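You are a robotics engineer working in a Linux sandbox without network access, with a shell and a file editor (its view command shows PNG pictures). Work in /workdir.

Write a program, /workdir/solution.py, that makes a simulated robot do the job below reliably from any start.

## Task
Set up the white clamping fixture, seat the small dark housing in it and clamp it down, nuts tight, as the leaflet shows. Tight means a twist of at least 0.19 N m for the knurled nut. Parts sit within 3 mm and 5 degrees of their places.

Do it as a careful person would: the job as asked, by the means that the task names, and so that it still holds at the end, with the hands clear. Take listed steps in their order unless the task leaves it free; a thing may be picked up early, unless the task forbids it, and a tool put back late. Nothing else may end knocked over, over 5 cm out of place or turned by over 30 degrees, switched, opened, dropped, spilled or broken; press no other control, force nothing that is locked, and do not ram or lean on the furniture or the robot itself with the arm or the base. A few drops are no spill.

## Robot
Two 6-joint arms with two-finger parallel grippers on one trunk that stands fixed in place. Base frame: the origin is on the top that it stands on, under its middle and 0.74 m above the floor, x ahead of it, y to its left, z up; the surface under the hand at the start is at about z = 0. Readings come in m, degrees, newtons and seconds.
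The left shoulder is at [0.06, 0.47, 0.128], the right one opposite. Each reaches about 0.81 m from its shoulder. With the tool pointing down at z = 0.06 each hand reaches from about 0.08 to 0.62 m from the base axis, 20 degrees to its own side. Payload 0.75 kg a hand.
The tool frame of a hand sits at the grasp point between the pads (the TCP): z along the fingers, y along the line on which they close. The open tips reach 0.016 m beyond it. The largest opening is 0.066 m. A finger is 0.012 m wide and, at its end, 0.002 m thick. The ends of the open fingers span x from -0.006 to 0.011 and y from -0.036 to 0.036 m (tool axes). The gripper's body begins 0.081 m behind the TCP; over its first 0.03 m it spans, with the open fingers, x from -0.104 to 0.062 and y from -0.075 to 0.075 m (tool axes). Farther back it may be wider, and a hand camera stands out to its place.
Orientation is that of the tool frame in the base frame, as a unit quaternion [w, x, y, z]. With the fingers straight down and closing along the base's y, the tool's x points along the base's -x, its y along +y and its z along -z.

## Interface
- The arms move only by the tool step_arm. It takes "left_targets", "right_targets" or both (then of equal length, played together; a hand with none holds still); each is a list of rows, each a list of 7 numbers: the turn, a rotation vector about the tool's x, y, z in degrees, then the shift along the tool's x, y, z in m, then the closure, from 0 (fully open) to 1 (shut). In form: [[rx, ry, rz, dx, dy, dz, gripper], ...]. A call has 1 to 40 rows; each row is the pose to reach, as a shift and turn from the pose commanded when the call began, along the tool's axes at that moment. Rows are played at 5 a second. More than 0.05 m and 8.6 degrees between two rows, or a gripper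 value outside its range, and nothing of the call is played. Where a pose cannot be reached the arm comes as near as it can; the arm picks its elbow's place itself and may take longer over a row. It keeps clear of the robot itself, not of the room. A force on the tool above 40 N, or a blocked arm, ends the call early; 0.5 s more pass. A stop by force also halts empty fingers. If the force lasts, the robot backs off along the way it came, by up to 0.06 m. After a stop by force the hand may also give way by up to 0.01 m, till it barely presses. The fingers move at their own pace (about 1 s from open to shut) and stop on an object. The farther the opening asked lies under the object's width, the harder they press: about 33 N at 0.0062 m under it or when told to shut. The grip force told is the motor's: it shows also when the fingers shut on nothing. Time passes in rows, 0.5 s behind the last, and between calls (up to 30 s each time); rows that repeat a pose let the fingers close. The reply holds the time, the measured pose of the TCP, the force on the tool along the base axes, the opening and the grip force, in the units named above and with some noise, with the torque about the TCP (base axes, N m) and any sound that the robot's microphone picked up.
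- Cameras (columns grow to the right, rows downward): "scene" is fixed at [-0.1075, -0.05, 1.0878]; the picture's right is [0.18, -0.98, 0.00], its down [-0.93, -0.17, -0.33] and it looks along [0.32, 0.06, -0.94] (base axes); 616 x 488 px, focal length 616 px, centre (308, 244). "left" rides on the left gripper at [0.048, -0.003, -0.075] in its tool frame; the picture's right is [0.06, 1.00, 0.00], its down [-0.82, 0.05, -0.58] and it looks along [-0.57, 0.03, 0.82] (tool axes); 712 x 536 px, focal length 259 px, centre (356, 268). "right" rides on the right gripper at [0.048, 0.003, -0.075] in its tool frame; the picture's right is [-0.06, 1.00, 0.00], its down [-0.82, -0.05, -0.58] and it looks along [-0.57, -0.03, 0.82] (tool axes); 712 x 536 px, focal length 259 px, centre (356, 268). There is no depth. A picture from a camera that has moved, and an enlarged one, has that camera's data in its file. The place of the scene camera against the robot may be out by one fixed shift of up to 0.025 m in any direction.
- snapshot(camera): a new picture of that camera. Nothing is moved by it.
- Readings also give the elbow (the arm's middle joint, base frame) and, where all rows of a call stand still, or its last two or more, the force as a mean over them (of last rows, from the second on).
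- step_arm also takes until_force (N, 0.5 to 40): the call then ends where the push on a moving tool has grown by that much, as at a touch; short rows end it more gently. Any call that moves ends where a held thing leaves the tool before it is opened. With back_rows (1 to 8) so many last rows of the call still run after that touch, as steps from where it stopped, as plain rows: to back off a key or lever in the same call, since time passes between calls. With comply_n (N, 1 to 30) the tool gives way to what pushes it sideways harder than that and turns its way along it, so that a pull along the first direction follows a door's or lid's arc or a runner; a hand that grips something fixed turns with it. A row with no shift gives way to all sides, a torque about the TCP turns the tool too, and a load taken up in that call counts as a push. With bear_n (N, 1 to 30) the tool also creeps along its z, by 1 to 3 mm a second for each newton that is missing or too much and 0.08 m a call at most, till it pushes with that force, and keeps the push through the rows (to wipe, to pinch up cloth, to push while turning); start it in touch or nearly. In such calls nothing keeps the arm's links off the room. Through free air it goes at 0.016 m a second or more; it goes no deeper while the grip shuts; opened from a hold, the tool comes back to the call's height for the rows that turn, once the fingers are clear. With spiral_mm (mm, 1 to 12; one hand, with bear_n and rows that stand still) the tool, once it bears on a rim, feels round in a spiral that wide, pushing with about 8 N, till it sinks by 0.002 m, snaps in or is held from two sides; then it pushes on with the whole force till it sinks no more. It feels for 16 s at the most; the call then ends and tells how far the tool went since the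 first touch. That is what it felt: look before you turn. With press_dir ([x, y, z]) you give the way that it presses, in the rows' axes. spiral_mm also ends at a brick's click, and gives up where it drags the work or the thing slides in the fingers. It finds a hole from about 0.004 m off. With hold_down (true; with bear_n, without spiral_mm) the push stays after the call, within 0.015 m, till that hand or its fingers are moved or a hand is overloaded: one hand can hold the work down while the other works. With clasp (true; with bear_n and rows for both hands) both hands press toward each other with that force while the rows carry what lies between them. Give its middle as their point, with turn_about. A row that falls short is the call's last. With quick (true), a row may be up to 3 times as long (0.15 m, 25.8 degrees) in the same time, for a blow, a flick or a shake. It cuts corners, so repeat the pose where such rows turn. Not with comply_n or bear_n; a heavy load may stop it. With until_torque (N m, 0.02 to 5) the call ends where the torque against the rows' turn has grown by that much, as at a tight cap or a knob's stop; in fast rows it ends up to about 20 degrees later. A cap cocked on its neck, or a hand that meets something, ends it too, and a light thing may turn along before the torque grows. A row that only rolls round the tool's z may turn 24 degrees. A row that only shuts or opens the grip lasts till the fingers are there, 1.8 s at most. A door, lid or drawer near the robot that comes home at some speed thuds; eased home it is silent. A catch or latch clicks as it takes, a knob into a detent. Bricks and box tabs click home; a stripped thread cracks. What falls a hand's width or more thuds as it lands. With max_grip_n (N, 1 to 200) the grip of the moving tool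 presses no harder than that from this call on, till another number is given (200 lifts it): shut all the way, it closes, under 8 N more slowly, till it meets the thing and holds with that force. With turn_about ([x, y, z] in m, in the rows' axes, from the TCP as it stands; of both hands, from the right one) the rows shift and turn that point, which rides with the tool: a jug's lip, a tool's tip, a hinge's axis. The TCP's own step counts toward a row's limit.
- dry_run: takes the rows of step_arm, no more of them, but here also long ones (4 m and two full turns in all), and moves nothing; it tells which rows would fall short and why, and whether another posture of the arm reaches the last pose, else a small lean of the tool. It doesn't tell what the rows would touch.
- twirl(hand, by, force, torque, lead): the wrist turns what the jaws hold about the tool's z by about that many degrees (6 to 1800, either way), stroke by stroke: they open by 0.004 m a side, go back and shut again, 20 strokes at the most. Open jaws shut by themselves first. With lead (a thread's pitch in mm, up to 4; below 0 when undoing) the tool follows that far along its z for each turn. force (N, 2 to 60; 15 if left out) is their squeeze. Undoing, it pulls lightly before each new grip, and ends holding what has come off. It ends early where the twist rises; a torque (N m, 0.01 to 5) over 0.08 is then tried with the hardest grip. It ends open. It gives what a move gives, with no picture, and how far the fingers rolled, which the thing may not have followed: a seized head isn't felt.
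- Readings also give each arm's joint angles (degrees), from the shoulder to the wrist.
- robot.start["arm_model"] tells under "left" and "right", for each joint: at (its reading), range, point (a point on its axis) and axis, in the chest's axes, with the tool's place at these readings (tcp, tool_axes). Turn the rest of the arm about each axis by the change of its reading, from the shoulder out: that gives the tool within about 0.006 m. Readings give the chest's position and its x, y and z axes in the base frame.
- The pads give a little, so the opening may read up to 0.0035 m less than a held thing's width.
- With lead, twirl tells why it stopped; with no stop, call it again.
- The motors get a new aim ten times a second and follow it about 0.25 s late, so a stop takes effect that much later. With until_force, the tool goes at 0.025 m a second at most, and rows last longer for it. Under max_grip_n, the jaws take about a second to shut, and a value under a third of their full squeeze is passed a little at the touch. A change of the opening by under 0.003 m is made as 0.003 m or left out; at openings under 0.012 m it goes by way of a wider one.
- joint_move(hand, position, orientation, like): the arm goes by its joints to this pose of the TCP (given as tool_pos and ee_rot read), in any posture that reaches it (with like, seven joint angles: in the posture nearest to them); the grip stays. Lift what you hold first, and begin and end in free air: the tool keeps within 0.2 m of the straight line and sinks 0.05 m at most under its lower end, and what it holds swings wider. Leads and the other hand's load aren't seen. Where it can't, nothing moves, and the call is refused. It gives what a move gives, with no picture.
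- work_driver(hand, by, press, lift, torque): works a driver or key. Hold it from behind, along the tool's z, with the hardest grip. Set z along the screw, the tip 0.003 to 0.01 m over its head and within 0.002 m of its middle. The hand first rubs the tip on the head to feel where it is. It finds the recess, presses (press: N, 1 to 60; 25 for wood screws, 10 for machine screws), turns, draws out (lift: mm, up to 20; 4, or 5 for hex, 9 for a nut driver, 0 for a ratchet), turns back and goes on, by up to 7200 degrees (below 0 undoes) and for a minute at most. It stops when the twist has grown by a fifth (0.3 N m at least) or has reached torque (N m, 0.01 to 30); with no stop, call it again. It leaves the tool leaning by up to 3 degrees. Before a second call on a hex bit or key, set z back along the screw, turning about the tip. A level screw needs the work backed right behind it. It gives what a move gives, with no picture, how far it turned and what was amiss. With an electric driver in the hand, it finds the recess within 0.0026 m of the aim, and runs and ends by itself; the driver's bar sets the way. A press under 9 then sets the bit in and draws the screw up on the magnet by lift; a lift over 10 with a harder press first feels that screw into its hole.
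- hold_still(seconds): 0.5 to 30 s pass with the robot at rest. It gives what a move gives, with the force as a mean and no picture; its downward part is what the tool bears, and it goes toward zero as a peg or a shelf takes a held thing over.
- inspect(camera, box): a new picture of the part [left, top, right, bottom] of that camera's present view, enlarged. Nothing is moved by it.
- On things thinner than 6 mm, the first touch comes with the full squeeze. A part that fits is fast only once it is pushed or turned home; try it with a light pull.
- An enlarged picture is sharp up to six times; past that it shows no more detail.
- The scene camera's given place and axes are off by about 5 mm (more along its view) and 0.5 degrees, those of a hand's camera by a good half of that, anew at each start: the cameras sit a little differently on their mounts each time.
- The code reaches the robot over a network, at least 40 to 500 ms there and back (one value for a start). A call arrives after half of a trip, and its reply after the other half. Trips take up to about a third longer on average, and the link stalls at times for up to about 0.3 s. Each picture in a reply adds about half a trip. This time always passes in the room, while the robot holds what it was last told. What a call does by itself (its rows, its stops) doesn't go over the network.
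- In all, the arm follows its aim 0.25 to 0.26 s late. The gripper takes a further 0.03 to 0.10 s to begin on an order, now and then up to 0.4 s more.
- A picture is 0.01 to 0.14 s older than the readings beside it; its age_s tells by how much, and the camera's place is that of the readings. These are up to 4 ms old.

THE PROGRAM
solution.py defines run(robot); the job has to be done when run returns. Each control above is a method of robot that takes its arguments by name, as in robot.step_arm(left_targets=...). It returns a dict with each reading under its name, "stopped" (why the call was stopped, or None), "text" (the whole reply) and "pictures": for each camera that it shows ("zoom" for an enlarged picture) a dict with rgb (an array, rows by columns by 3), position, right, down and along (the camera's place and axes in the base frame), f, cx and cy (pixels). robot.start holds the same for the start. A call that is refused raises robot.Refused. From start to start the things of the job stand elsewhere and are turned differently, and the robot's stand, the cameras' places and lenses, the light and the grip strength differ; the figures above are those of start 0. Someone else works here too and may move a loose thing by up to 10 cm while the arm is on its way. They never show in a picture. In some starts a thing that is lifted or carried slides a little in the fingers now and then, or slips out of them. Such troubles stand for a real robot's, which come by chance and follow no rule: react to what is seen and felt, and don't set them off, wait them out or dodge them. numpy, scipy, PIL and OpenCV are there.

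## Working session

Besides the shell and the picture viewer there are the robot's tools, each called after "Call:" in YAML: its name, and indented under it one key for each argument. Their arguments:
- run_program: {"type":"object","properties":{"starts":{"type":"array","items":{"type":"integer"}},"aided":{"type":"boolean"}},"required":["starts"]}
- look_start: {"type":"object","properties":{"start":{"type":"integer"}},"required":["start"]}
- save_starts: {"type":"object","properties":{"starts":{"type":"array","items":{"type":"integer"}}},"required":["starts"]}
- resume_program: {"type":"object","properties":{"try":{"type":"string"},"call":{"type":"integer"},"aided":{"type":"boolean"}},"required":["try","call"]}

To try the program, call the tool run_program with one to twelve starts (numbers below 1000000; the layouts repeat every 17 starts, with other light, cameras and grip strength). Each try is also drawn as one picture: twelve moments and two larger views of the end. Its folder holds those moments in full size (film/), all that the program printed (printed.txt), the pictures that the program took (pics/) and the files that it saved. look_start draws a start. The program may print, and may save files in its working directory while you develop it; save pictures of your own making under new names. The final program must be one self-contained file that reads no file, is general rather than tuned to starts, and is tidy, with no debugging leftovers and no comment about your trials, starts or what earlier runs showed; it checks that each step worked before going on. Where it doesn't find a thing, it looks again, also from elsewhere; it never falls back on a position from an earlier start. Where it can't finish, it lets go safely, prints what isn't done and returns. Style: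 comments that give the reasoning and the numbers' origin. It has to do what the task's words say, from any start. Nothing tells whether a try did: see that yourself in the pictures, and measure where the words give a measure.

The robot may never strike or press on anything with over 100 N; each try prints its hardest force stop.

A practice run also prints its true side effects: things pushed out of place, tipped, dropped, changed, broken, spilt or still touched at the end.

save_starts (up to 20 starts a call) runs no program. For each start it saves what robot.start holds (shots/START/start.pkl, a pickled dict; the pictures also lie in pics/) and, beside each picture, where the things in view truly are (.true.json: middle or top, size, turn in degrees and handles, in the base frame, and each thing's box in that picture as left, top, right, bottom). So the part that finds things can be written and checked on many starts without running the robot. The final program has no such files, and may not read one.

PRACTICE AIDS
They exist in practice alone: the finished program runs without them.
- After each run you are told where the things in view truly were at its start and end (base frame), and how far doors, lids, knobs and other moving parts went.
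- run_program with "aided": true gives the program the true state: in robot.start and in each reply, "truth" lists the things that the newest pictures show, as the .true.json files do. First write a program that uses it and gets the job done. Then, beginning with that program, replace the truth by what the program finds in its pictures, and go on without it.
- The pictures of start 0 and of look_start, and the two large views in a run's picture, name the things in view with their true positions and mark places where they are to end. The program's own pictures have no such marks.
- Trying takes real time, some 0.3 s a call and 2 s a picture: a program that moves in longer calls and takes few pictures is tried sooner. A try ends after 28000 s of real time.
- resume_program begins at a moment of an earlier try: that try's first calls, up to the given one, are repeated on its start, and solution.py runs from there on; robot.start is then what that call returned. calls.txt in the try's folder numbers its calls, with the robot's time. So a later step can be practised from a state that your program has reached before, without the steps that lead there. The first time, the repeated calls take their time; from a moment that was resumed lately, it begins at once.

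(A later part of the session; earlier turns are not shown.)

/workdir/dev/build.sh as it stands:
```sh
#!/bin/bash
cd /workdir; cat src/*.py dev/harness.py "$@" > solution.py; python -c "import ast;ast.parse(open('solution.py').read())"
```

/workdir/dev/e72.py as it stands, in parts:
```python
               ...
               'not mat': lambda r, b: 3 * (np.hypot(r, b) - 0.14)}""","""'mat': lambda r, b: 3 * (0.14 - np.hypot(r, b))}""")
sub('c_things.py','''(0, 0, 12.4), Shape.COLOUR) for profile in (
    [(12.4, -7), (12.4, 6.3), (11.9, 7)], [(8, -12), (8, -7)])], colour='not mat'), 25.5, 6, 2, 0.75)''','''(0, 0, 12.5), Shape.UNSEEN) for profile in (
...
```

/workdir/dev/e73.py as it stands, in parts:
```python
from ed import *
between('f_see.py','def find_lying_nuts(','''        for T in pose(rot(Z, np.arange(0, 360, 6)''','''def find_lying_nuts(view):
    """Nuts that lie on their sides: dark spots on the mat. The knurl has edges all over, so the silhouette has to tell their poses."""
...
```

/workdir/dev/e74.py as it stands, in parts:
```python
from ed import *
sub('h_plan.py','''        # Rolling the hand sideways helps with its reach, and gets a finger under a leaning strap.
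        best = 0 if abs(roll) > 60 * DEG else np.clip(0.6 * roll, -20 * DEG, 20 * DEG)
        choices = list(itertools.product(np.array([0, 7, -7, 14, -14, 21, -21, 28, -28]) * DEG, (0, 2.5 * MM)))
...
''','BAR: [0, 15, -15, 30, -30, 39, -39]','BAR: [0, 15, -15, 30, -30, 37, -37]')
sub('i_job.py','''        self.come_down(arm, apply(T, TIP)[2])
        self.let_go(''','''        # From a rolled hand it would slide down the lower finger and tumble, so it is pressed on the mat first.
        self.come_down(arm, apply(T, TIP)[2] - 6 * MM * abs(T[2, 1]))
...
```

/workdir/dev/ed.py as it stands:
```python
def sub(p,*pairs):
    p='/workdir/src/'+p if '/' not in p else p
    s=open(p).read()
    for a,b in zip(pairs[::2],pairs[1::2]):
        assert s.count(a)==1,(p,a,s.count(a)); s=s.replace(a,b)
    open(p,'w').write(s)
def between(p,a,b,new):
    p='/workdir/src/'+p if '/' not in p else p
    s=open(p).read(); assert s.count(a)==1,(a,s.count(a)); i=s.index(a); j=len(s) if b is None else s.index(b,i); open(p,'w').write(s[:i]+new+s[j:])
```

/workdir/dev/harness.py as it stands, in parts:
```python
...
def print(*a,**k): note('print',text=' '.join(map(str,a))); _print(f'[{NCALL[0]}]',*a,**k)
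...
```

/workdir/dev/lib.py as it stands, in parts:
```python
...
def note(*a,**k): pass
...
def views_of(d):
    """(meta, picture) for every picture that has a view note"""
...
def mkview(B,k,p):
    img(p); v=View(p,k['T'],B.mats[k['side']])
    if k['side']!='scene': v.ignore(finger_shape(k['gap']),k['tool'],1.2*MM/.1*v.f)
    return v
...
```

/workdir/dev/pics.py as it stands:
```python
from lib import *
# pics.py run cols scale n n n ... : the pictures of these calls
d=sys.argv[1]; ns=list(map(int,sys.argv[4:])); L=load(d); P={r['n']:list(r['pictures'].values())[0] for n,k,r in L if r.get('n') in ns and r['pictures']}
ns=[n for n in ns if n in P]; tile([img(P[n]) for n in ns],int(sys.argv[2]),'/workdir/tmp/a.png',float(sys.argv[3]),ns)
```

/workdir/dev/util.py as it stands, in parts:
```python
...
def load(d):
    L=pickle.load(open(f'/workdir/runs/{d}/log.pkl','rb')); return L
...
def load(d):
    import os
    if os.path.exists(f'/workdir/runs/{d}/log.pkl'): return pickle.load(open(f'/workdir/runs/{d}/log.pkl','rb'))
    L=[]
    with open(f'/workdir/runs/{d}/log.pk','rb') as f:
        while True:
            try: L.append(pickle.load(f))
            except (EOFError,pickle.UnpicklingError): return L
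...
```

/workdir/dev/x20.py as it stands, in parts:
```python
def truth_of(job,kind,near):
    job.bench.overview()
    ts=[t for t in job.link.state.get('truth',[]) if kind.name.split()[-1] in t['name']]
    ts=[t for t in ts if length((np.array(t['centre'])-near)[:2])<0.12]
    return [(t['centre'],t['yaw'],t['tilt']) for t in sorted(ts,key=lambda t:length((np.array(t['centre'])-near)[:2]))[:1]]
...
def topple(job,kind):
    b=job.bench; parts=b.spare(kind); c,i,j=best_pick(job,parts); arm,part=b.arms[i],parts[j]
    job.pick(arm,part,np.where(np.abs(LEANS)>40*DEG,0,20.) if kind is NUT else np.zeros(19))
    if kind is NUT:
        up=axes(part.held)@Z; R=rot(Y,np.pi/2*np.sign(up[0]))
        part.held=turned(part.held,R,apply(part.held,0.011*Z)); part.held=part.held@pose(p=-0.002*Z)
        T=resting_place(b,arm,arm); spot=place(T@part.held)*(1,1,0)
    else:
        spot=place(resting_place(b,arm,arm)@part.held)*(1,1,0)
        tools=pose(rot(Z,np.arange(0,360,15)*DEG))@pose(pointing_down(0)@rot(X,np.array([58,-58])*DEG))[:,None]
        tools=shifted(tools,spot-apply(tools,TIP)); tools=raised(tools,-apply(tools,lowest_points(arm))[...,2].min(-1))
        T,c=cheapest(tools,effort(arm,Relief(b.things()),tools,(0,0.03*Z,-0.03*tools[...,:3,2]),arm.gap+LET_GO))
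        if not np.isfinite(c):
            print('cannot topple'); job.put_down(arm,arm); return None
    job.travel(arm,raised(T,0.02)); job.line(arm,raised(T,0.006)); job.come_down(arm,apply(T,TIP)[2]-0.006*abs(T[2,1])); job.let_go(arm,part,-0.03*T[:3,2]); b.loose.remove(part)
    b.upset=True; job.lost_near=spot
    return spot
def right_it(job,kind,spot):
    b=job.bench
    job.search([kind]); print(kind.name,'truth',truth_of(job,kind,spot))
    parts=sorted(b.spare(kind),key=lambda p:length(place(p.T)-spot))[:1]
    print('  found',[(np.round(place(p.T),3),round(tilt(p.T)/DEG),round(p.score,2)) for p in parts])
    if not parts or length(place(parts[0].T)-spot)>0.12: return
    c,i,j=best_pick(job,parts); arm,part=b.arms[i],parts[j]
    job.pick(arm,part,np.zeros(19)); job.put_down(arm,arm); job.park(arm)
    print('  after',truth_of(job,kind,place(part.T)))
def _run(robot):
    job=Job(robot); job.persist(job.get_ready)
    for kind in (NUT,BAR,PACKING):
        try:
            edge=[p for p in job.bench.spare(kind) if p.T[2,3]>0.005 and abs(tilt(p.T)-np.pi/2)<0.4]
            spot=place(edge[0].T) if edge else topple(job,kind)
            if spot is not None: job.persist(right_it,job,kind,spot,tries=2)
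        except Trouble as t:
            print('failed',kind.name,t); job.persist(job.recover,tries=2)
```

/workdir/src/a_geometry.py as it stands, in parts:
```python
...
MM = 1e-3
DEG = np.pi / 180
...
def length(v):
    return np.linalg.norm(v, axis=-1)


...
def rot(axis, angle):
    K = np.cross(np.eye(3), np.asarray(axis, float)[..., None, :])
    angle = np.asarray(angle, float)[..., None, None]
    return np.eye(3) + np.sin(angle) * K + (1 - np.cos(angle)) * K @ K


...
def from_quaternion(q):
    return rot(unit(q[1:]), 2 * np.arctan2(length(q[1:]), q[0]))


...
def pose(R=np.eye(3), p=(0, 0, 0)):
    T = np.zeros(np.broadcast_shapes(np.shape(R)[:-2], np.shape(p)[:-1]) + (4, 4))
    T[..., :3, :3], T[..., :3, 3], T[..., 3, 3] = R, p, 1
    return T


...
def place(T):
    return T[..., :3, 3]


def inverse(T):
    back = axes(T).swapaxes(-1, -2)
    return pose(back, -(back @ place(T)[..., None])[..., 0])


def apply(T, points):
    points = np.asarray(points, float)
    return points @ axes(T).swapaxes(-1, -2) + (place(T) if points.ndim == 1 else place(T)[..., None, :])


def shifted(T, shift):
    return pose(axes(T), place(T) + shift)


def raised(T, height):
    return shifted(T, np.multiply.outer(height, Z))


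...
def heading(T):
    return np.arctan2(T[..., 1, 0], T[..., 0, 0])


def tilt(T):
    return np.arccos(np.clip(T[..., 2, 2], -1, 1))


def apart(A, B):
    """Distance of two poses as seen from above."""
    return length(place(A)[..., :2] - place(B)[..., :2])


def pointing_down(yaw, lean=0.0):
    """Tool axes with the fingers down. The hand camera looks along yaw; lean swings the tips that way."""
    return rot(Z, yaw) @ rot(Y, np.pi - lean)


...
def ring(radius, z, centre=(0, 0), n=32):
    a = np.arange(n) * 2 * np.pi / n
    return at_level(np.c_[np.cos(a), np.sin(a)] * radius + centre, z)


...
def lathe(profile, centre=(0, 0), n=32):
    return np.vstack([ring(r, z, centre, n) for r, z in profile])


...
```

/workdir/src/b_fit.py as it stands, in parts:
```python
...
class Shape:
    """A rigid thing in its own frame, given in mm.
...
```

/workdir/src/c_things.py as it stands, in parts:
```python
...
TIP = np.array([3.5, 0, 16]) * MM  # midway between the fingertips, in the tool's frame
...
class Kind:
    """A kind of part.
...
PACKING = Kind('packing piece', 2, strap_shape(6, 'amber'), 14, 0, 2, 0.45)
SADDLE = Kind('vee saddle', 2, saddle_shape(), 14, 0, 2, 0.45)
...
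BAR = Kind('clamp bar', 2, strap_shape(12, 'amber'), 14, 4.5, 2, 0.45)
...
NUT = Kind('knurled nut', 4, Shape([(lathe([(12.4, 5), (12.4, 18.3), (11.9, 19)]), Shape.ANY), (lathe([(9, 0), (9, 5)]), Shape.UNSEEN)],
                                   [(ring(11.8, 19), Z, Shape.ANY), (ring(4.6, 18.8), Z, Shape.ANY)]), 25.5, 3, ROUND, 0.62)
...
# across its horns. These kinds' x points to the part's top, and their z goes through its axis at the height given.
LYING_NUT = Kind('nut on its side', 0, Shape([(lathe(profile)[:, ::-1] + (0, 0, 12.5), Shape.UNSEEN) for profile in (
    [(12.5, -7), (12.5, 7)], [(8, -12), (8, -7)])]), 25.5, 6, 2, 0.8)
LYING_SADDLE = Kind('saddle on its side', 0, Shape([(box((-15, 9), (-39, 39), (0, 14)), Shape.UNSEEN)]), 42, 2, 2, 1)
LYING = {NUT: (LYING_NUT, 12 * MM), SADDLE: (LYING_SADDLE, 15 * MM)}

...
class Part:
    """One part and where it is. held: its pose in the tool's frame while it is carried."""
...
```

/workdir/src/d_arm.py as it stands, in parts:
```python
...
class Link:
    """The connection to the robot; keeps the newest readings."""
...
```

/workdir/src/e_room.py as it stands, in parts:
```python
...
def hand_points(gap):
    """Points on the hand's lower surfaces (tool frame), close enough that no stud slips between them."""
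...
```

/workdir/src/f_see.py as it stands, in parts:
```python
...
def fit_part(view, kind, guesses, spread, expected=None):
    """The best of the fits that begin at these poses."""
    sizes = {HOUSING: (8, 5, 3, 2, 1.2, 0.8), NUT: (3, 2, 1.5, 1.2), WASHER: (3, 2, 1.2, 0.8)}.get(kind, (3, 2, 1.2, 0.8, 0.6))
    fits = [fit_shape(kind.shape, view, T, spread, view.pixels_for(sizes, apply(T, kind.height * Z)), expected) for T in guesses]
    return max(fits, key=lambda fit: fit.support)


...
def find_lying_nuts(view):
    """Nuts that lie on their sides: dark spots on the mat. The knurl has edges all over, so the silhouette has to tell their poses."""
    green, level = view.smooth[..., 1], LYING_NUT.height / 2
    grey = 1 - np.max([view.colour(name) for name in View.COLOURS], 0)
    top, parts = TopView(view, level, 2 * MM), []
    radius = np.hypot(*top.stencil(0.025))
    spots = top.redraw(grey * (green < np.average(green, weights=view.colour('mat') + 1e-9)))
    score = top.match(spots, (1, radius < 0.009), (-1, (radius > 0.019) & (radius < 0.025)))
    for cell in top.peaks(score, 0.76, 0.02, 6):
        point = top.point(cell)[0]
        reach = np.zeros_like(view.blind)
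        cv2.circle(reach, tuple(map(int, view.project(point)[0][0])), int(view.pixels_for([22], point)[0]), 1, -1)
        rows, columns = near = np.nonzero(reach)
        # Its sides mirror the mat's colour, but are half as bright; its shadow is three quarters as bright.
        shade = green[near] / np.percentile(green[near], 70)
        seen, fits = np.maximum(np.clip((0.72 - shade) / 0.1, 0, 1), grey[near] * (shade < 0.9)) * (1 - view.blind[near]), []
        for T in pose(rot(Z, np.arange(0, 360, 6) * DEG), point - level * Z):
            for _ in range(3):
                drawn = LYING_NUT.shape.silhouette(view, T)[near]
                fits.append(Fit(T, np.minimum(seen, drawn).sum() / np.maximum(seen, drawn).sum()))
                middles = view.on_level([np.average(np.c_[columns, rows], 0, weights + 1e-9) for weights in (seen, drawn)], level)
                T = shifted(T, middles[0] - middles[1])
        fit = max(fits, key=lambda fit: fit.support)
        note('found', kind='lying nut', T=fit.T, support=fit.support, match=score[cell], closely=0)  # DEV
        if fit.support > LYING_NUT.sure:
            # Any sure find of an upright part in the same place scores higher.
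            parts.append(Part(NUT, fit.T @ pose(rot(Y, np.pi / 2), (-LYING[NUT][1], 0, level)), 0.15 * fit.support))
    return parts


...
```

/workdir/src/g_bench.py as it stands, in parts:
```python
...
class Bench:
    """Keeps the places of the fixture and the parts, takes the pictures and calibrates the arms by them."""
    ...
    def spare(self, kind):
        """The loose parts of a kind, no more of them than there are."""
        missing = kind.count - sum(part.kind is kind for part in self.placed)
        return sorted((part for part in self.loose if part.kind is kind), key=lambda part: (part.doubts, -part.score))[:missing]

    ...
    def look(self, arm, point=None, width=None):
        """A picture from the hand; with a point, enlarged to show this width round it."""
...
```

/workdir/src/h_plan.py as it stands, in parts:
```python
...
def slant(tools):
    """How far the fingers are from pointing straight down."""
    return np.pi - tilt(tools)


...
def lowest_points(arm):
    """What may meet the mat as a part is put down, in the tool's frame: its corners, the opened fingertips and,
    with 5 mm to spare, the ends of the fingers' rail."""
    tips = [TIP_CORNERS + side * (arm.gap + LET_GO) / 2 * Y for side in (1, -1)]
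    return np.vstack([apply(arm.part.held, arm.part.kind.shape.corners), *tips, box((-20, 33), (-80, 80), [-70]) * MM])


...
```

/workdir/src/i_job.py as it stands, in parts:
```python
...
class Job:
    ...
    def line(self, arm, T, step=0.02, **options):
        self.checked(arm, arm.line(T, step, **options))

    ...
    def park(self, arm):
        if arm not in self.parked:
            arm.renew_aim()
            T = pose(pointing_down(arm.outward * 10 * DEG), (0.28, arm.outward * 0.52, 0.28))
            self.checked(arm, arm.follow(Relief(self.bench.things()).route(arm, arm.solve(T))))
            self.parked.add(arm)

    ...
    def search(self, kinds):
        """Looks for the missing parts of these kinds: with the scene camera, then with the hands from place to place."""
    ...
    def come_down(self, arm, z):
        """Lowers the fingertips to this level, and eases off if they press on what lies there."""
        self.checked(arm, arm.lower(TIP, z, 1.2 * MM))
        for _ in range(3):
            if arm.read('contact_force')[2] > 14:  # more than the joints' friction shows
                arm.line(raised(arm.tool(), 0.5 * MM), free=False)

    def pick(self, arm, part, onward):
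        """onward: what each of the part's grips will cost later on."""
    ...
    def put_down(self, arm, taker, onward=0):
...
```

```bash
cd /workdir/dev; cat > t62.py <<'EOF'
from lib import *
d,a,b,word=sys.argv[1],int(sys.argv[2]),int(sys.argv[3]),sys.argv[4]
for n,k,r in load(d):
    if a<=r.get('n',0)<=b and n=='step_arm':
        s='left' if 'left_targets' in k else 'right'; R=from_quaternion(r[s+'_ee_rot']); P=np.array(r[s+'_tool_pos'])
        print(r['n'],s,P,'slant',round(180-np.arccos(R[2,2])/DEG),'roll',round(np.arcsin(R[2,1])/DEG),'xz',round(np.arcsin(R[2,0])/DEG),r[s+'_finger_gap'],r[s+'_contact_force'],end=' ')
        print([(t['centre'],t['yaw'],t['tilt']) for t in r.get('truth',[]) if word in t['name'] and length(t['centre']-P)<0.06])
EOF
python t62.py 025_start3 88 96 bar; python t62.py 025_start2 98 108 bar;  python t62.py 025_start5 113 120 piece; python show.py 025_start2 68 73 found print pick | cut -c1-150; python pics.py 025_start2 3 0.6 70 72 73
```

```text
88 right [ 0.242 -0.111  0.046] slant 1 roll 1 xz 1 0.0135 [-0.2, 0.1, -2.3] [([0.244, -0.111, 0.033], -98.0, 1)]
90 right [ 0.191 -0.115  0.157] slant 44 roll -2 xz 44 0.0135 [2.0, 1.9, -0.7] [([0.185, -0.103, 0.153], 32.0, 45)]
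91 right [ 0.204 -0.13   0.045] slant 57 roll -57 xz -3 0.0135 [-0.5, -1.3, -0.8] [([0.208, -0.116, 0.041], -75.0, 58)]
92 right [ 0.207 -0.127  0.032] slant 57 roll -57 xz -3 0.0135 [1.0, 0.1, -0.8] [([0.211, -0.113, 0.028], -76.0, 58)]
93 right [ 0.207 -0.127  0.023] slant 57 roll -57 xz -2 0.0135 [-1.0, 0.1, -0.7] [([0.211, -0.113, 0.018], -75.0, 58)]
94 right [ 0.208 -0.126  0.024] slant 57 roll -57 xz -2 0.0224 [0.5, 0.9, 0.4] [([0.21, -0.108, 0.006], -76.0, 0)]
95 right [ 0.214 -0.151  0.038] slant 57 roll -57 xz -3 0.0224 [2.0, 0.7, -1.4] [([0.21, -0.108, 0.006], -76.0, 0)]
96 right [ 0.279 -0.523  0.282] slant 1 roll -1 xz -1 0.0224 [-0.7, 0.4, -1.9] []
98 right [ 0.171 -0.302  0.022] slant 3 roll 2 xz 2 0.0281 [-0.7, -1.9, 0.4] [([0.171, -0.312, 0.006], -151.0, 0)]
99 right [ 0.171 -0.302  0.022] slant 3 roll 2 xz 2 0.0136 [-0.2, -1.4, 2.5] [([0.172, -0.311, 0.006], -151.0, 2)]
100 right [ 0.171 -0.301  0.038] slant 2 roll 2 xz 2 0.0136 [-1.1, 0.4, -1.1] [([0.172, -0.31, 0.021], -150.0, 2)]
101 right [ 0.171 -0.301  0.052] slant 2 roll 1 xz 2 0.0136 [-0.5, -0.5, -2.1] [([0.172, -0.31, 0.036], -150.0, 2)]
103 right [ 0.171 -0.305  0.046] slant 56 roll 56 xz 0 0.0136 [-0.3, -0.4, -1.5] [([0.164, -0.319, 0.041], -135.0, 57)]
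104 right [ 0.17  -0.307  0.033] slant 56 roll 56 xz 0 0.0136 [0.5, 0.0, -1.0] [([0.163, -0.321, 0.028], -135.0, 57)]
105 right [ 0.17  -0.307  0.023] slant 56 roll 56 xz 0 0.0136 [-0.8, -1.4, -0.6] [([0.163, -0.321, 0.018], -135.0, 57)]
106 right [ 0.17  -0.307  0.023] slant 56 roll 56 xz 0 0.0225 [-1.4, 0.4, -0.3] [([0.159, -0.324, 0.006], -140.0, 0)]
107 right [ 0.188 -0.289  0.039] slant 57 roll 57 xz 0 0.0225 [0.3, -0.4, -0.6] [([0.159, -0.324, 0.006], -140.0, 0)]
108 right [ 0.284 -0.522  0.284] slant 2 roll -1 xz -1 0.0225 [0.1, 1.0, -1.0] []
114 left [0.319 0.22  0.038] slant 47 roll -47 xz 3 0.0051 [-0.2, 0.6, 0.0] [([0.321, 0.211, 0.028], 88.0, 136)]
116 left [0.321 0.219 0.024] slant 47 roll -47 xz 3 0.0051 [-0.9, 0.8, 0.4] [([0.323, 0.211, 0.014], 88.0, 137)]
117 left [0.323 0.217 0.017] slant 48 roll -48 xz 3 0.0051 [-3.8, 0.7, 5.7] [([0.325, 0.209, 0.007], 89.0, 138)]
118 left [0.323 0.217 0.018] slant 48 roll -48 xz 3 0.0139 [-0.9, 0.7, 2.3] [([0.325, 0.21, 0.006], 89.0, 148)]
119 left [0.323 0.239 0.037] slant 48 roll -47 xz 3 0.0143 [1.6, -0.6, -0.6] [([0.325, 0.213, 0.003], 89.0, 180)]
120 left [0.273 0.522 0.281] slant 2 roll 1 xz 1 0.0143 [1.2, 0.1, -0.9] []
68 print knurled nut truth [([0.239, 0.2, 0.012], 163.0, 90)]
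68 print   found [(array([0.234, 0.19 , 0.012]), 90, np.float32(0.14))]
70 found lying nut (236,202,0) tilt 0 sup 0.87 match 0.97
70 pick knurled nut moved (0.0,-0.0,180.0)(6.0,23.6,0.0) at (240,213,12) slant 44
72 found lying nut (236,200,0) tilt 0 sup 0.93 match 0.99
73 found lying nut (236,200,0) tilt 0 sup 0.95 match 1.00
73 print Trying again: the knurled nut is not where it was seen.
```

View /workdir/tmp/a.png

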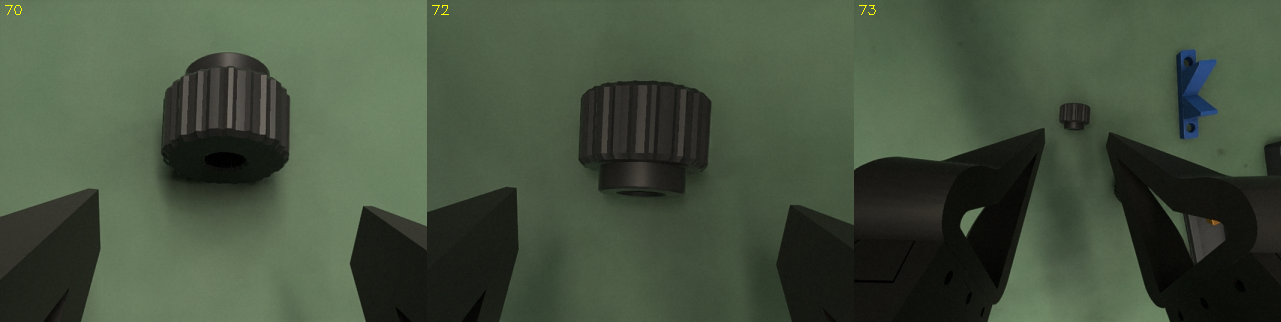

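```bash
cd /workdir/dev; cat > e75.py <<'EOF'
from ed import *
between('c_things.py','LYING_NUT = Kind(','LYING_SADDLE =','''LYING_NUT = Kind('nut on its side', 0, Shape(
    [(lathe(profile)[:, ::-1] + (0, 0, 12.5), Shape.ANY) for profile in ([(12.5, -7), (12.5, 7)], [(8, -12), (8, -7)])],
    [(ring(4.4, end)[:, ::-1] + (0, 0, 12.5), np.sign(end) * X, Shape.DARK) for end in (7, -12)]), 25.5, 6, 2, 0.8)
''')
between('f_see.py','''        fit = max(fits, key=lambda fit: fit.support)
        note('found', kind='lying nut\'''','''    return parts


def find_parts''','''        best = max(fits, key=lambda fit: fit.support)
        other = max((fit for fit in fits if fit.T[:3, 0] @ best.T[:3, 0] < -0.8), key=lambda fit: fit.support)
        if best.support > LYING_NUT.sure:
            # The shadow under its top can pass for the collar, so the edges have a say in which way round it lies.
            fit = max(best, other, key=lambda fit: fit.support + fit_part(view, LYING_NUT, [fit.T], [0.01, 0.01, 0.1, 0.002, 0.002, 0.001]).support / 2)
            note('found', kind='lying nut', T=fit.T, support=fit.support, match=score[cell], closely=0)  # DEV
            # Any sure find of an upright part in the same place scores higher. Its x is put along the fingers' line.
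            parts.append(Part(NUT, fit.T @ pose(np.c_[Y, Z, X], (-LYING[NUT][1], 0, level)), 0.15 * fit.support))
''')
sub('h_plan.py','''            upright = inverse(part.T) @ tools
            cost = cost + np.where(apply(upright, hand_points(kind.gap))[..., 2].min(-1) < 3 * MM, np.inf, (slant(upright) / (25 * DEG)) ** 2)
''','''            cost = cost + (slant(inverse(part.T) @ tools) / (22 * DEG)) ** 2
''','(0, 6 * MM - kind.tips) if','(7 * MM - kind.tips, 0)[::-1] if'.replace('(7 * MM - kind.tips, 0)[::-1]','(0, 7 * MM - kind.tips)'))
between('h_plan.py','    # A strap that lies rolled in the hand','    takes = yaws','''    # A part that lies aslant in the hand needn't be set down level: from under its tipping angle it falls on its base.
    # If all else fails, it is put down as it hangs from an upright hand.
    rolls = np.linspace(-1, 1, 7) * {PACKING: 50, BAR: 40, SADDLE: 24, NUT: 24}.get(kind, 0) * DEG
    yaws = pose(rot(Z, np.arange(0, 360, 15) * DEG))
    tools = yaws @ np.vstack([pose(rot(X, np.unique(rolls))) @ inverse(part.held), [pose(pointing_down(0))]])[:, None]
    tools = shifted(tools, -place(tools @ part.held))
    tools = raised(tools, -apply(tools, lowest_points(arm))[..., 2].min(-1))
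    drop = apply(tools @ part.held, kind.shape.corners)[..., 2].min(-1)
    extra = np.r_[(np.unique(rolls) / (25 * DEG)) ** 2, 30][:, None] + (tools[..., 2, 1] / np.sin(25 * DEG)) ** 2 + (drop / 0.005) ** 2
''')
sub('i_job.py','''bench.upset, True) if apart(seen.T, part.T) < 0.025]''','''bench.upset, True)
                 if length((seen.middle - part.middle)[:2]) < 0.025]''','view = bench.look(arm, apply(part.T, kind.height * Z), kind.size + 0.04)','view = bench.look(arm, apply(part.T, kind.height * Z), kind.size + 0.04)')
sub('c_things.py','''    def stance(self):''','''    @property
    def middle(self):
        return apply(self.T, self.kind.height / 2 * Z)

    def stance(self):''')
EOF
python e75.py; python - <<'EOF'
from lib import *
import lib
rec=[]
lib.note=lambda t,**k: rec.append(k) if t=='found' else None
for run,a,b in (('025_start2',60,90),('025_start3',60,72),('025_start8',60,75),('025_start5',60,79),('023_start17',814,830)):
    L,st,V=views_of(run); B=Bench(Link(types.SimpleNamespace(start=st)))
    for k,p in V:
        if a<=p['n']<=b:
            v=mkview(B,k,p); rec.clear(); find_lying_nuts(v)
            tr=[t for t in p['truth'] if 'nut' in t['name'] and t['tilt']>45]
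            r=[r for r in rec if not tr or length((place(r['T'])-tr[0]['centre'])[:2])<0.02]
            if r and (k['side']!='scene' or p['n']%3==0): print(run,p['n'],k['side'],round(p['f']),[(round(heading(x['T'])/DEG),round(float(x['support']),2)) for x in r],[t['yaw'] for t in tr])
EOF
```

```text
025_start2 63 scene 1276 [(78, 0.94)] [163.0]
025_start2 66 scene 1355 [(72, 0.95)] [163.0]
025_start2 70 left 1066 [(66, 0.85)] [163.0]
025_start2 72 left 1102 [(72, 0.93)] [163.0]
025_start2 73 left 259 [(72, 0.95)] [163.0]
025_start2 84 scene 1357 [(72, 0.95)] [163.0]
025_start2 87 left 1048 [(66, 0.84)] [163.0]
025_start2 89 left 1102 [(72, 0.93)] [163.0]
025_start2 90 left 259 [(72, 0.94)] [163.0]
025_start3 67 right 1042 [(-60, 0.87)] [28.0]
025_start8 63 scene 1728 [(-96, 0.95)] [170.0]
025_start8 67 left 1077 [(-102, 0.92)] [170.0]
025_start5 63 scene 1740 [(-18, 0.9)] []
025_start5 67 right 1085 [(-48, 0.83)] []
025_start5 72 scene 1669 [(-42, 0.95), (150, 0.89)] []
025_start5 75 scene 1811 [(-24, 0.84)] []
023_start17 816 scene 1272 [(54, 0.92)] [18.0]
023_start17 823 left 259 [(108, 0.87)] [18.0]
023_start17 825 left 259 [(114, 0.85)] [18.0]
023_start17 827 left 259 [(108, 0.92)] [18.0]
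023_start17 830 right 259 [(-168, 0.9)] [18.0]
```

```bash
cd /workdir/dev; python - <<'EOF'
from ed import *
sub('c_things.py','25.5, 6, 2, 0.8)','25.5, 6, 2, 0.77)')
sub('/workdir/dev/x20.py','np.array([58,-58])','np.array([66,-66])','job.come_down(arm,apply(T,TIP)[2]-0.006*abs(T[2,1]))','job.come_down(arm,apply(T,TIP)[2]-0.003*abs(T[2,1]))',
'''    for kind in (NUT,BAR,PACKING):
        try:
            edge=[p for p in job.bench.spare(kind) if p.T[2,3]>0.005 and abs(tilt(p.T)-np.pi/2)<0.4]
            spot=place(edge[0].T) if edge else topple(job,kind)
''','''    done=[]
    for kind in (NUT,BAR,BAR,BAR):
        if kind in done: continue
        try:
            spot=topple(job,kind)
            if kind is BAR and spot is not None:
                job.search([kind]); t=truth_of(job,kind,spot)
                if not t or abs(t[0][2]-90)>10: print('bar fell flat'); continue
            done.append(kind)
''','''    job.pick(arm,part,np.zeros(19)); job.put_down(arm,arm); job.park(arm)
    print('  after',truth_of(job,kind,place(part.T)))''','''    job.pick(arm,part,np.zeros(19)); job.put_down(arm,arm); job.park(arm)
    print('  after',truth_of(job,kind,place(part.T)),np.round(place(part.T),3))''')
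EOF
./build.sh dev/x20.py
```

```text
(no output)
```

Call:
run_program:
  starts: [2,5,10,13]
  aided: true

```text
start 2: the program ran to its end; ended at 311 s after 158 calls; force stops 0; side effects: none; picture: runs/026_start2/film.png
truly, at the start (base frame, m): locating cup middle [0.206, -0.048, 0.015], turned -134.0 degrees; nose pad middle [0.45, 0.095, 0.024], turned -90.0 degrees; small axle housing middle [0.359, -0.322, 0.068], turned 0.0 degrees; brass packing piece middle [0.374, 0.005, 0.007], turned -80.0 degrees; vee saddle middle [0.1, 0.056, 0.012], turned -26.0 degrees; clamp bar middle [0.171, -0.312, 0.006], turned -151.0 degrees; brass packing piece middle [0.372, 0.083, 0.01], turned -91.0 degrees; vee saddle middle [0.346, 0.195, 0.012], turned 172.0 degrees; clamp bar middle [0.246, -0.437, 0.006], turned -25.0 degrees; thick washer middle [0.486, 0.168, 0.003], turned 76.0 degrees; thick washer middle [0.086, -0.017, 0.003], turned -130.0 degrees; thick washer middle [0.231, -0.288, 0.003], turned -65.0 degrees; thick washer middle [0.154, 0.13, 0.003], turned 19.0 degrees; knurled nut middle [0.229, 0.201, 0.01], turned -18.0 degrees; knurled nut middle [0.257, -0.119, 0.01], turned 177.0 degrees; knurled nut middle [0.272, 0.124, 0.01], turned -98.0 degrees
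truly, at the end (base frame, m): locating cup middle [0.206, -0.048, 0.015], turned -134.0 degrees; nose pad middle [0.45, 0.095, 0.024], turned -90.0 degrees; small axle housing middle [0.359, -0.322, 0.068], turned 0.0 degrees; brass packing piece middle [0.374, 0.005, 0.007], turned -80.0 degrees; vee saddle middle [0.1, 0.056, 0.012], turned -26.0 degrees; clamp bar middle [0.144, -0.292, 0.006], turned -123.0 degrees; brass packing piece middle [0.372, 0.083, 0.01], turned -91.0 degrees; vee saddle middle [0.346, 0.195, 0.012], turned 172.0 degrees; clamp bar middle [0.246, -0.437, 0.006], turned -25.0 degrees; thick washer middle [0.486, 0.168, 0.003], turned 76.0 degrees; thick washer middle [0.086, -0.017, 0.003], turned -130.0 degrees; thick washer middle [0.231, -0.288, 0.003], turned -65.0 degrees; thick washer middle [0.154, 0.13, 0.003], turned 19.0 degrees; knurled nut middle [0.282, 0.216, 0.01], turned -40.0 degrees; knurled nut middle [0.257, -0.119, 0.01], turned 177.0 degrees; knurled nut middle [0.272, 0.124, 0.01], turned -98.0 degrees
[68] knurled nut truth [([0.258, 0.223, 0.012], -15.0, 90)]
[68]   found [(array([0.258, 0.232, 0.012]), 90, np.float32(0.14))]
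[84]   after [([0.282, 0.216, 0.01], -40.0, 0)] [0.279 0.229 0.   ]
[108] bar fell flat
[141] clamp bar truth [([0.136, -0.306, 0.007], 46.0, 90)]
[141]   found [(array([ 0.128, -0.309,  0.007]), 87, np.float64(0.83))]
[158]   after [([0.144, -0.292, 0.006], -123.0, 180)] [ 0.139 -0.292  0.   ]

start 5: the program ran to its end; ended at 218 s after 98 calls; force stops 0; side effects: none; picture: runs/026_start5/film.png
truly, at the start (base frame, m): locating cup middle [0.224, 0.228, 0.015], turned -108.0 degrees; nose pad middle [0.45, 0.145, 0.024], turned -90.0 degrees; small axle housing middle [0.359, -0.272, 0.068], turned 0.0 degrees; brass packing piece middle [0.352, 0.077, 0.011], turned -80.0 degrees; vee saddle middle [0.43, 0.245, 0.012], turned -89.0 degrees; clamp bar middle [0.121, -0.285, 0.006], turned -106.0 degrees; brass packing piece middle [0.345, 0.159, 0.007], turned -85.0 degrees; vee saddle middle [0.153, 0.127, 0.012], turned -139.0 degrees; clamp bar middle [0.248, -0.107, 0.006], turned -169.0 degrees; thick washer middle [0.24, 0.054, 0.003], turned 94.0 degrees; thick washer middle [0.313, 0.293, 0.003], turned 9.0 degrees; thick washer middle [0.234, -0.021, 0.003], turned 64.0 degrees; thick washer middle [0.187, 0.34, 0.003], turned 0.0 degrees; knurled nut middle [0.117, -0.175, 0.01], turned 75.0 degrees; knurled nut middle [0.476, -0.181, 0.01], turned 152.0 degrees; knurled nut middle [0.496, -0.088, 0.01], turned 42.0 degrees
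truly, at the end (base frame, m): locating cup middle [0.224, 0.228, 0.015], turned -108.0 degrees; nose pad middle [0.45, 0.145, 0.024], turned -90.0 degrees; small axle housing middle [0.359, -0.272, 0.068], turned 0.0 degrees; brass packing piece middle [0.352, 0.077, 0.011], turned -80.0 degrees; vee saddle middle [0.43, 0.245, 0.012], turned -89.0 degrees; clamp bar middle [0.121, -0.285, 0.006], turned -106.0 degrees; brass packing piece middle [0.345, 0.159, 0.007], turned -85.0 degrees; vee saddle middle [0.153, 0.127, 0.012], turned -139.0 degrees; clamp bar middle [0.209, -0.131, 0.006], turned -165.0 degrees; thick washer middle [0.24, 0.054, 0.003], turned 94.0 degrees; thick washer middle [0.313, 0.293, 0.003], turned 9.0 degrees; thick washer middle [0.234, -0.021, 0.003], turned 64.0 degrees; thick washer middle [0.187, 0.34, 0.003], turned 0.0 degrees; knurled nut middle [0.117, -0.175, 0.01], turned 75.0 degrees; knurled nut middle [0.476, -0.181, 0.01], turned 152.0 degrees; knurled nut middle [0.496, -0.088, 0.01], turned 42.0 degrees
[65] knurled nut truth []
[65]   found [(array([ 0.202, -0.36 ,  0.012]), 90, np.float32(0.14))]
[83]   after [([0.117, -0.175, 0.01], 75.0, 0)] [ 0.16 -0.23  0.  ]
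[91] cannot topple

start 10: the program ran to its end; ended at 239 s after 97 calls; force stops 0; side effects: none; picture: runs/026_start10/film.png
truly, at the start (base frame, m): locating cup middle [0.063, -0.165, 0.015], turned -72.0 degrees; nose pad middle [0.45, -0.005, 0.024], turned -90.0 degrees; small axle housing middle [0.359, -0.422, 0.068], turned 0.0 degrees; brass packing piece middle [0.248, -0.055, 0.003], turned -72.0 degrees; vee saddle middle [0.209, -0.159, 0.012], turned -2.0 degrees; clamp bar middle [0.226, -0.527, 0.006], turned -135.0 degrees; brass packing piece middle [0.298, 0.012, 0.003], turned -82.0 degrees; vee saddle middle [0.468, -0.16, 0.012], turned 12.0 degrees; clamp bar middle [0.474, -0.309, 0.006], turned 49.0 degrees; thick washer middle [0.379, 0.067, 0.003], turned 87.0 degrees; thick washer middle [0.218, 0.046, 0.003], turned -20.0 degrees; thick washer middle [0.334, 0.098, 0.003], turned 127.0 degrees; thick washer middle [0.164, -0.282, 0.003], turned 20.0 degrees; knurled nut middle [0.139, 0.055, 0.01], turned 52.0 degrees; knurled nut middle [0.162, -0.107, 0.01], turned 11.0 degrees; knurled nut middle [0.243, -0.242, 0.01], turned -51.0 degrees
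truly, at the end (base frame, m): locating cup middle [0.063, -0.165, 0.015], turned -72.0 degrees; nose pad middle [0.45, -0.005, 0.024], turned -90.0 degrees; small axle housing middle [0.359, -0.422, 0.068], turned 0.0 degrees; brass packing piece middle [0.248, -0.055, 0.003], turned -72.0 degrees; vee saddle middle [0.209, -0.159, 0.012], turned -2.0 degrees; clamp bar middle [0.187, -0.346, 0.006], turned -59.0 degrees; brass packing piece middle [0.298, 0.012, 0.003], turned -82.0 degrees; vee saddle middle [0.468, -0.16, 0.012], turned 12.0 degrees; clamp bar middle [0.474, -0.309, 0.006], turned 49.0 degrees; thick washer middle [0.379, 0.067, 0.003], turned 87.0 degrees; thick washer middle [0.218, 0.046, 0.003], turned -20.0 degrees; thick washer middle [0.334, 0.098, 0.003], turned 127.0 degrees; thick washer middle [0.164, -0.282, 0.003], turned 20.0 degrees; knurled nut middle [0.139, 0.055, 0.01], turned 52.0 degrees; knurled nut middle [0.162, -0.107, 0.01], turned 11.0 degrees; knurled nut middle [0.215, -0.243, 0.01], turned -69.0 degrees
[65] knurled nut truth [([0.216, -0.244, 0.012], 14.0, 90)]
[65]   found [(array([ 0.209, -0.239,  0.012]), 90, np.float32(0.14))]
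[82]   after [([0.215, -0.243, 0.01], -69.0, 0)] [ 0.21  -0.248  0.   ]
[91] cannot topple

start 13: the program ran to its end; ended at 249 s after 109 calls; force stops 0; side effects: none; picture: runs/026_start13/film.png
truly, at the start (base frame, m): locating cup middle [0.153, 0.169, 0.015], turned -116.0 degrees; nose pad middle [0.45, 0.295, 0.024], turned -90.0 degrees; small axle housing middle [0.367, -0.203, 0.06], turned 11.0 degrees; brass packing piece middle [0.353, 0.22, 0.011], turned -76.0 degrees; vee saddle middle [0.207, 0.432, 0.012], turned -80.0 degrees; clamp bar middle [0.193, -0.164, 0.006], turned 122.0 degrees; brass packing piece middle [0.294, 0.32, 0.003], turned -108.0 degrees; vee saddle middle [0.332, 0.405, 0.012], turned 58.0 degrees; clamp bar middle [0.221, 0.027, 0.006], turned -147.0 degrees; thick washer middle [0.238, 0.161, 0.003], turned -63.0 degrees; thick washer middle [0.067, 0.215, 0.003], turned -99.0 degrees; thick washer middle [0.07, 0.318, 0.003], turned -143.0 degrees; thick washer middle [0.235, 0.113, 0.003], turned 142.0 degrees; knurled nut middle [0.395, 0.322, 0.01], turned -87.0 degrees; knurled nut middle [0.142, 0.077, 0.01], turned -81.0 degrees; knurled nut middle [0.479, 0.098, 0.01], turned -132.0 degrees
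truly, at the end (base frame, m): locating cup middle [0.153, 0.169, 0.015], turned -116.0 degrees; nose pad middle [0.45, 0.295, 0.024], turned -90.0 degrees; small axle housing middle [0.367, -0.203, 0.06], turned 11.0 degrees; brass packing piece middle [0.353, 0.22, 0.011], turned -76.0 degrees; vee saddle middle [0.207, 0.432, 0.012], turned -80.0 degrees; clamp bar middle [0.193, -0.164, 0.006], turned 122.0 degrees; brass packing piece middle [0.294, 0.32, 0.003], turned -108.0 degrees; vee saddle middle [0.425, 0.444, 0.012], turned 62.0 degrees; clamp bar middle [0.226, 0.04, 0.006], turned -150.0 degrees; thick washer middle [0.238, 0.161, 0.003], turned -63.0 degrees; thick washer middle [0.067, 0.215, 0.003], turned -99.0 degrees; thick washer middle [0.07, 0.318, 0.003], turned -143.0 degrees; thick washer middle [0.235, 0.113, 0.003], turned 142.0 degrees; knurled nut middle [0.456, 0.432, 0.018], turned -67.0 degrees; knurled nut middle [0.142, 0.077, 0.01], turned -81.0 degrees; knurled nut middle [0.479, 0.098, 0.01], turned -132.0 degrees
[70] knurled nut truth [([0.418, 0.37, 0.012], 1.0, 90)]
[70]   found [(array([0.422, 0.359, 0.012]), 90, np.float32(0.14))]
[93]   after [([0.456, 0.432, 0.018], -67.0, 50)] [0.452 0.42  0.   ]
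[102] cannot topple
```

```bash
cd /workdir/dev; cat > t63.py <<'EOF'
from lib import *
# t63.py RUN word: when parts of that name change place
d,word=sys.argv[1],sys.argv[2]; seen=[]
for n,k,r in load(d):
    for t in r.get('truth',[]) or []:
        if word in t['name'] and not any(length(np.array(t['centre'])-s)<0.004 for s in seen):
            seen.append(np.array(t['centre'])); print(r.get('n'),n,t['centre'],t['yaw'],t['tilt'],'L',r.get('left_tool_pos'),'R',r.get('right_tool_pos'))
EOF
python t63.py 026_start13 saddle; python t63.py 024_start10 saddle | head -4; python t62.py 026_start5 74 82 nut; for r in 023_start{17,18,19,20,21,22,23,26,29,31,32,33}; do echo $r; grep -h "not where" ../runs/$r/printed.txt | head -3; done
```

```text
None start [0.207, 0.432, 0.012] -80.0 0 L [0.3321, 0.3221, 0.3107] R [0.3004, -0.4698, 0.3239]
None start [0.332, 0.405, 0.012] 58.0 0 L [0.3321, 0.3221, 0.3107] R [0.3004, -0.4698, 0.3239]
75 step_arm [0.412, 0.441, 0.012] 60.0 0 L [0.4149, 0.4121, 0.0539] R [0.2804, -0.5227, 0.2814]
87 step_arm [0.42, 0.442, 0.012] 62.0 0 L [0.4442, 0.428, 0.0421] R [0.2804, -0.5227, 0.2814]
88 step_arm [0.426, 0.443, 0.012] 62.0 0 L [0.4499, 0.4284, 0.0418] R [0.2804, -0.5227, 0.2814]
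None start [0.209, -0.159, 0.012] -2.0 0 L [0.3969, 0.4717, 0.2848] R [0.3133, -0.3707, 0.2908]
None start [0.468, -0.16, 0.012] 12.0 0 L [0.3969, 0.4717, 0.2848] R [0.3133, -0.3707, 0.2908]
56 step_arm [0.276, -0.223, 0.012] 12.0 0 L [0.2738, 0.5284, 0.2817] R [0.2031, -0.1494, 0.0626]
73 step_arm [0.283, -0.215, 0.012] 12.0 0 L [0.2738, 0.5284, 0.2817] R [0.221, -0.3051, 0.0538]
74 right [ 0.209 -0.369  0.059] slant 20 roll 3 xz -20 0.0232 [-0.4, -0.1, -1.0] []
76 right [ 0.157 -0.222  0.05 ] slant 47 roll 1 xz 47 0.0232 [-0.1, 0.1, -0.5] []
78 right [ 0.158 -0.224  0.032] slant 47 roll -1 xz 47 0.0232 [1.0, -0.7, -0.6] []
79 right [ 0.157 -0.224  0.025] slant 48 roll -1 xz 48 0.0232 [0.2, -0.5, 0.2] []
80 right [ 0.157 -0.224  0.025] slant 48 roll -1 xz 48 0.0321 [0.4, 0.1, -0.5] []
81 right [ 0.163 -0.201  0.046] slant 47 roll -1 xz 47 0.0321 [0.0, 0.1, -0.2] []
82 right [ 0.278 -0.515  0.283] slant 1 roll 1 xz 0 0.0321 [1.0, 0.8, -0.2] []
023_start17
[251] Trying again: the vee saddle is not where it was seen.
[644] Trying again: the knurled nut is not where it was seen.
[684] Trying again: the knurled nut is not where it was seen.
023_start18
[72] Trying again: the locating cup is not where it was seen.
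[539] Trying again: the thick washer is not where it was seen.
[675] Trying again: the knurled nut is not where it was seen.
023_start19
[698] Giving up: the packing piece is not where it was seen. Not done: put on a packing piece; put on a vee saddle (2 times); make room round the housing; put on a housing; put on a clamp bar (2 times); put on a thick washer (4 times); put on a knurled nut (4 times); tighten the nuts; take the hands away.
023_start20
023_start21
[274] Trying again: the clamp bar is not where it was seen.
[314] Trying again: the clamp bar is not where it was seen.
[335] Trying again: the clamp bar is not where it was seen.
023_start22
[296] Trying again: the packing piece is not where it was seen.
[314] Trying again: the packing piece is not where it was seen.
[389] Trying again: the packing piece is not where it was seen.
023_start23
[260] Trying again: the vee saddle is not where it was seen.
[313] Trying again: the clamp bar is not where it was seen.
023_start26
023_start29
023_start31
023_start32
[209] Trying again: the vee saddle is not where it was seen.
023_start33
[250] Trying again: the clamp bar is not where it was seen.
[323] Trying again: the clamp bar is not where it was seen.
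[340] Trying again: the clamp bar is not where it was seen.
```

```bash
cd /workdir/dev; ./build.sh; cp -r ../src ../old/src_027
```

```text
(no output)
```

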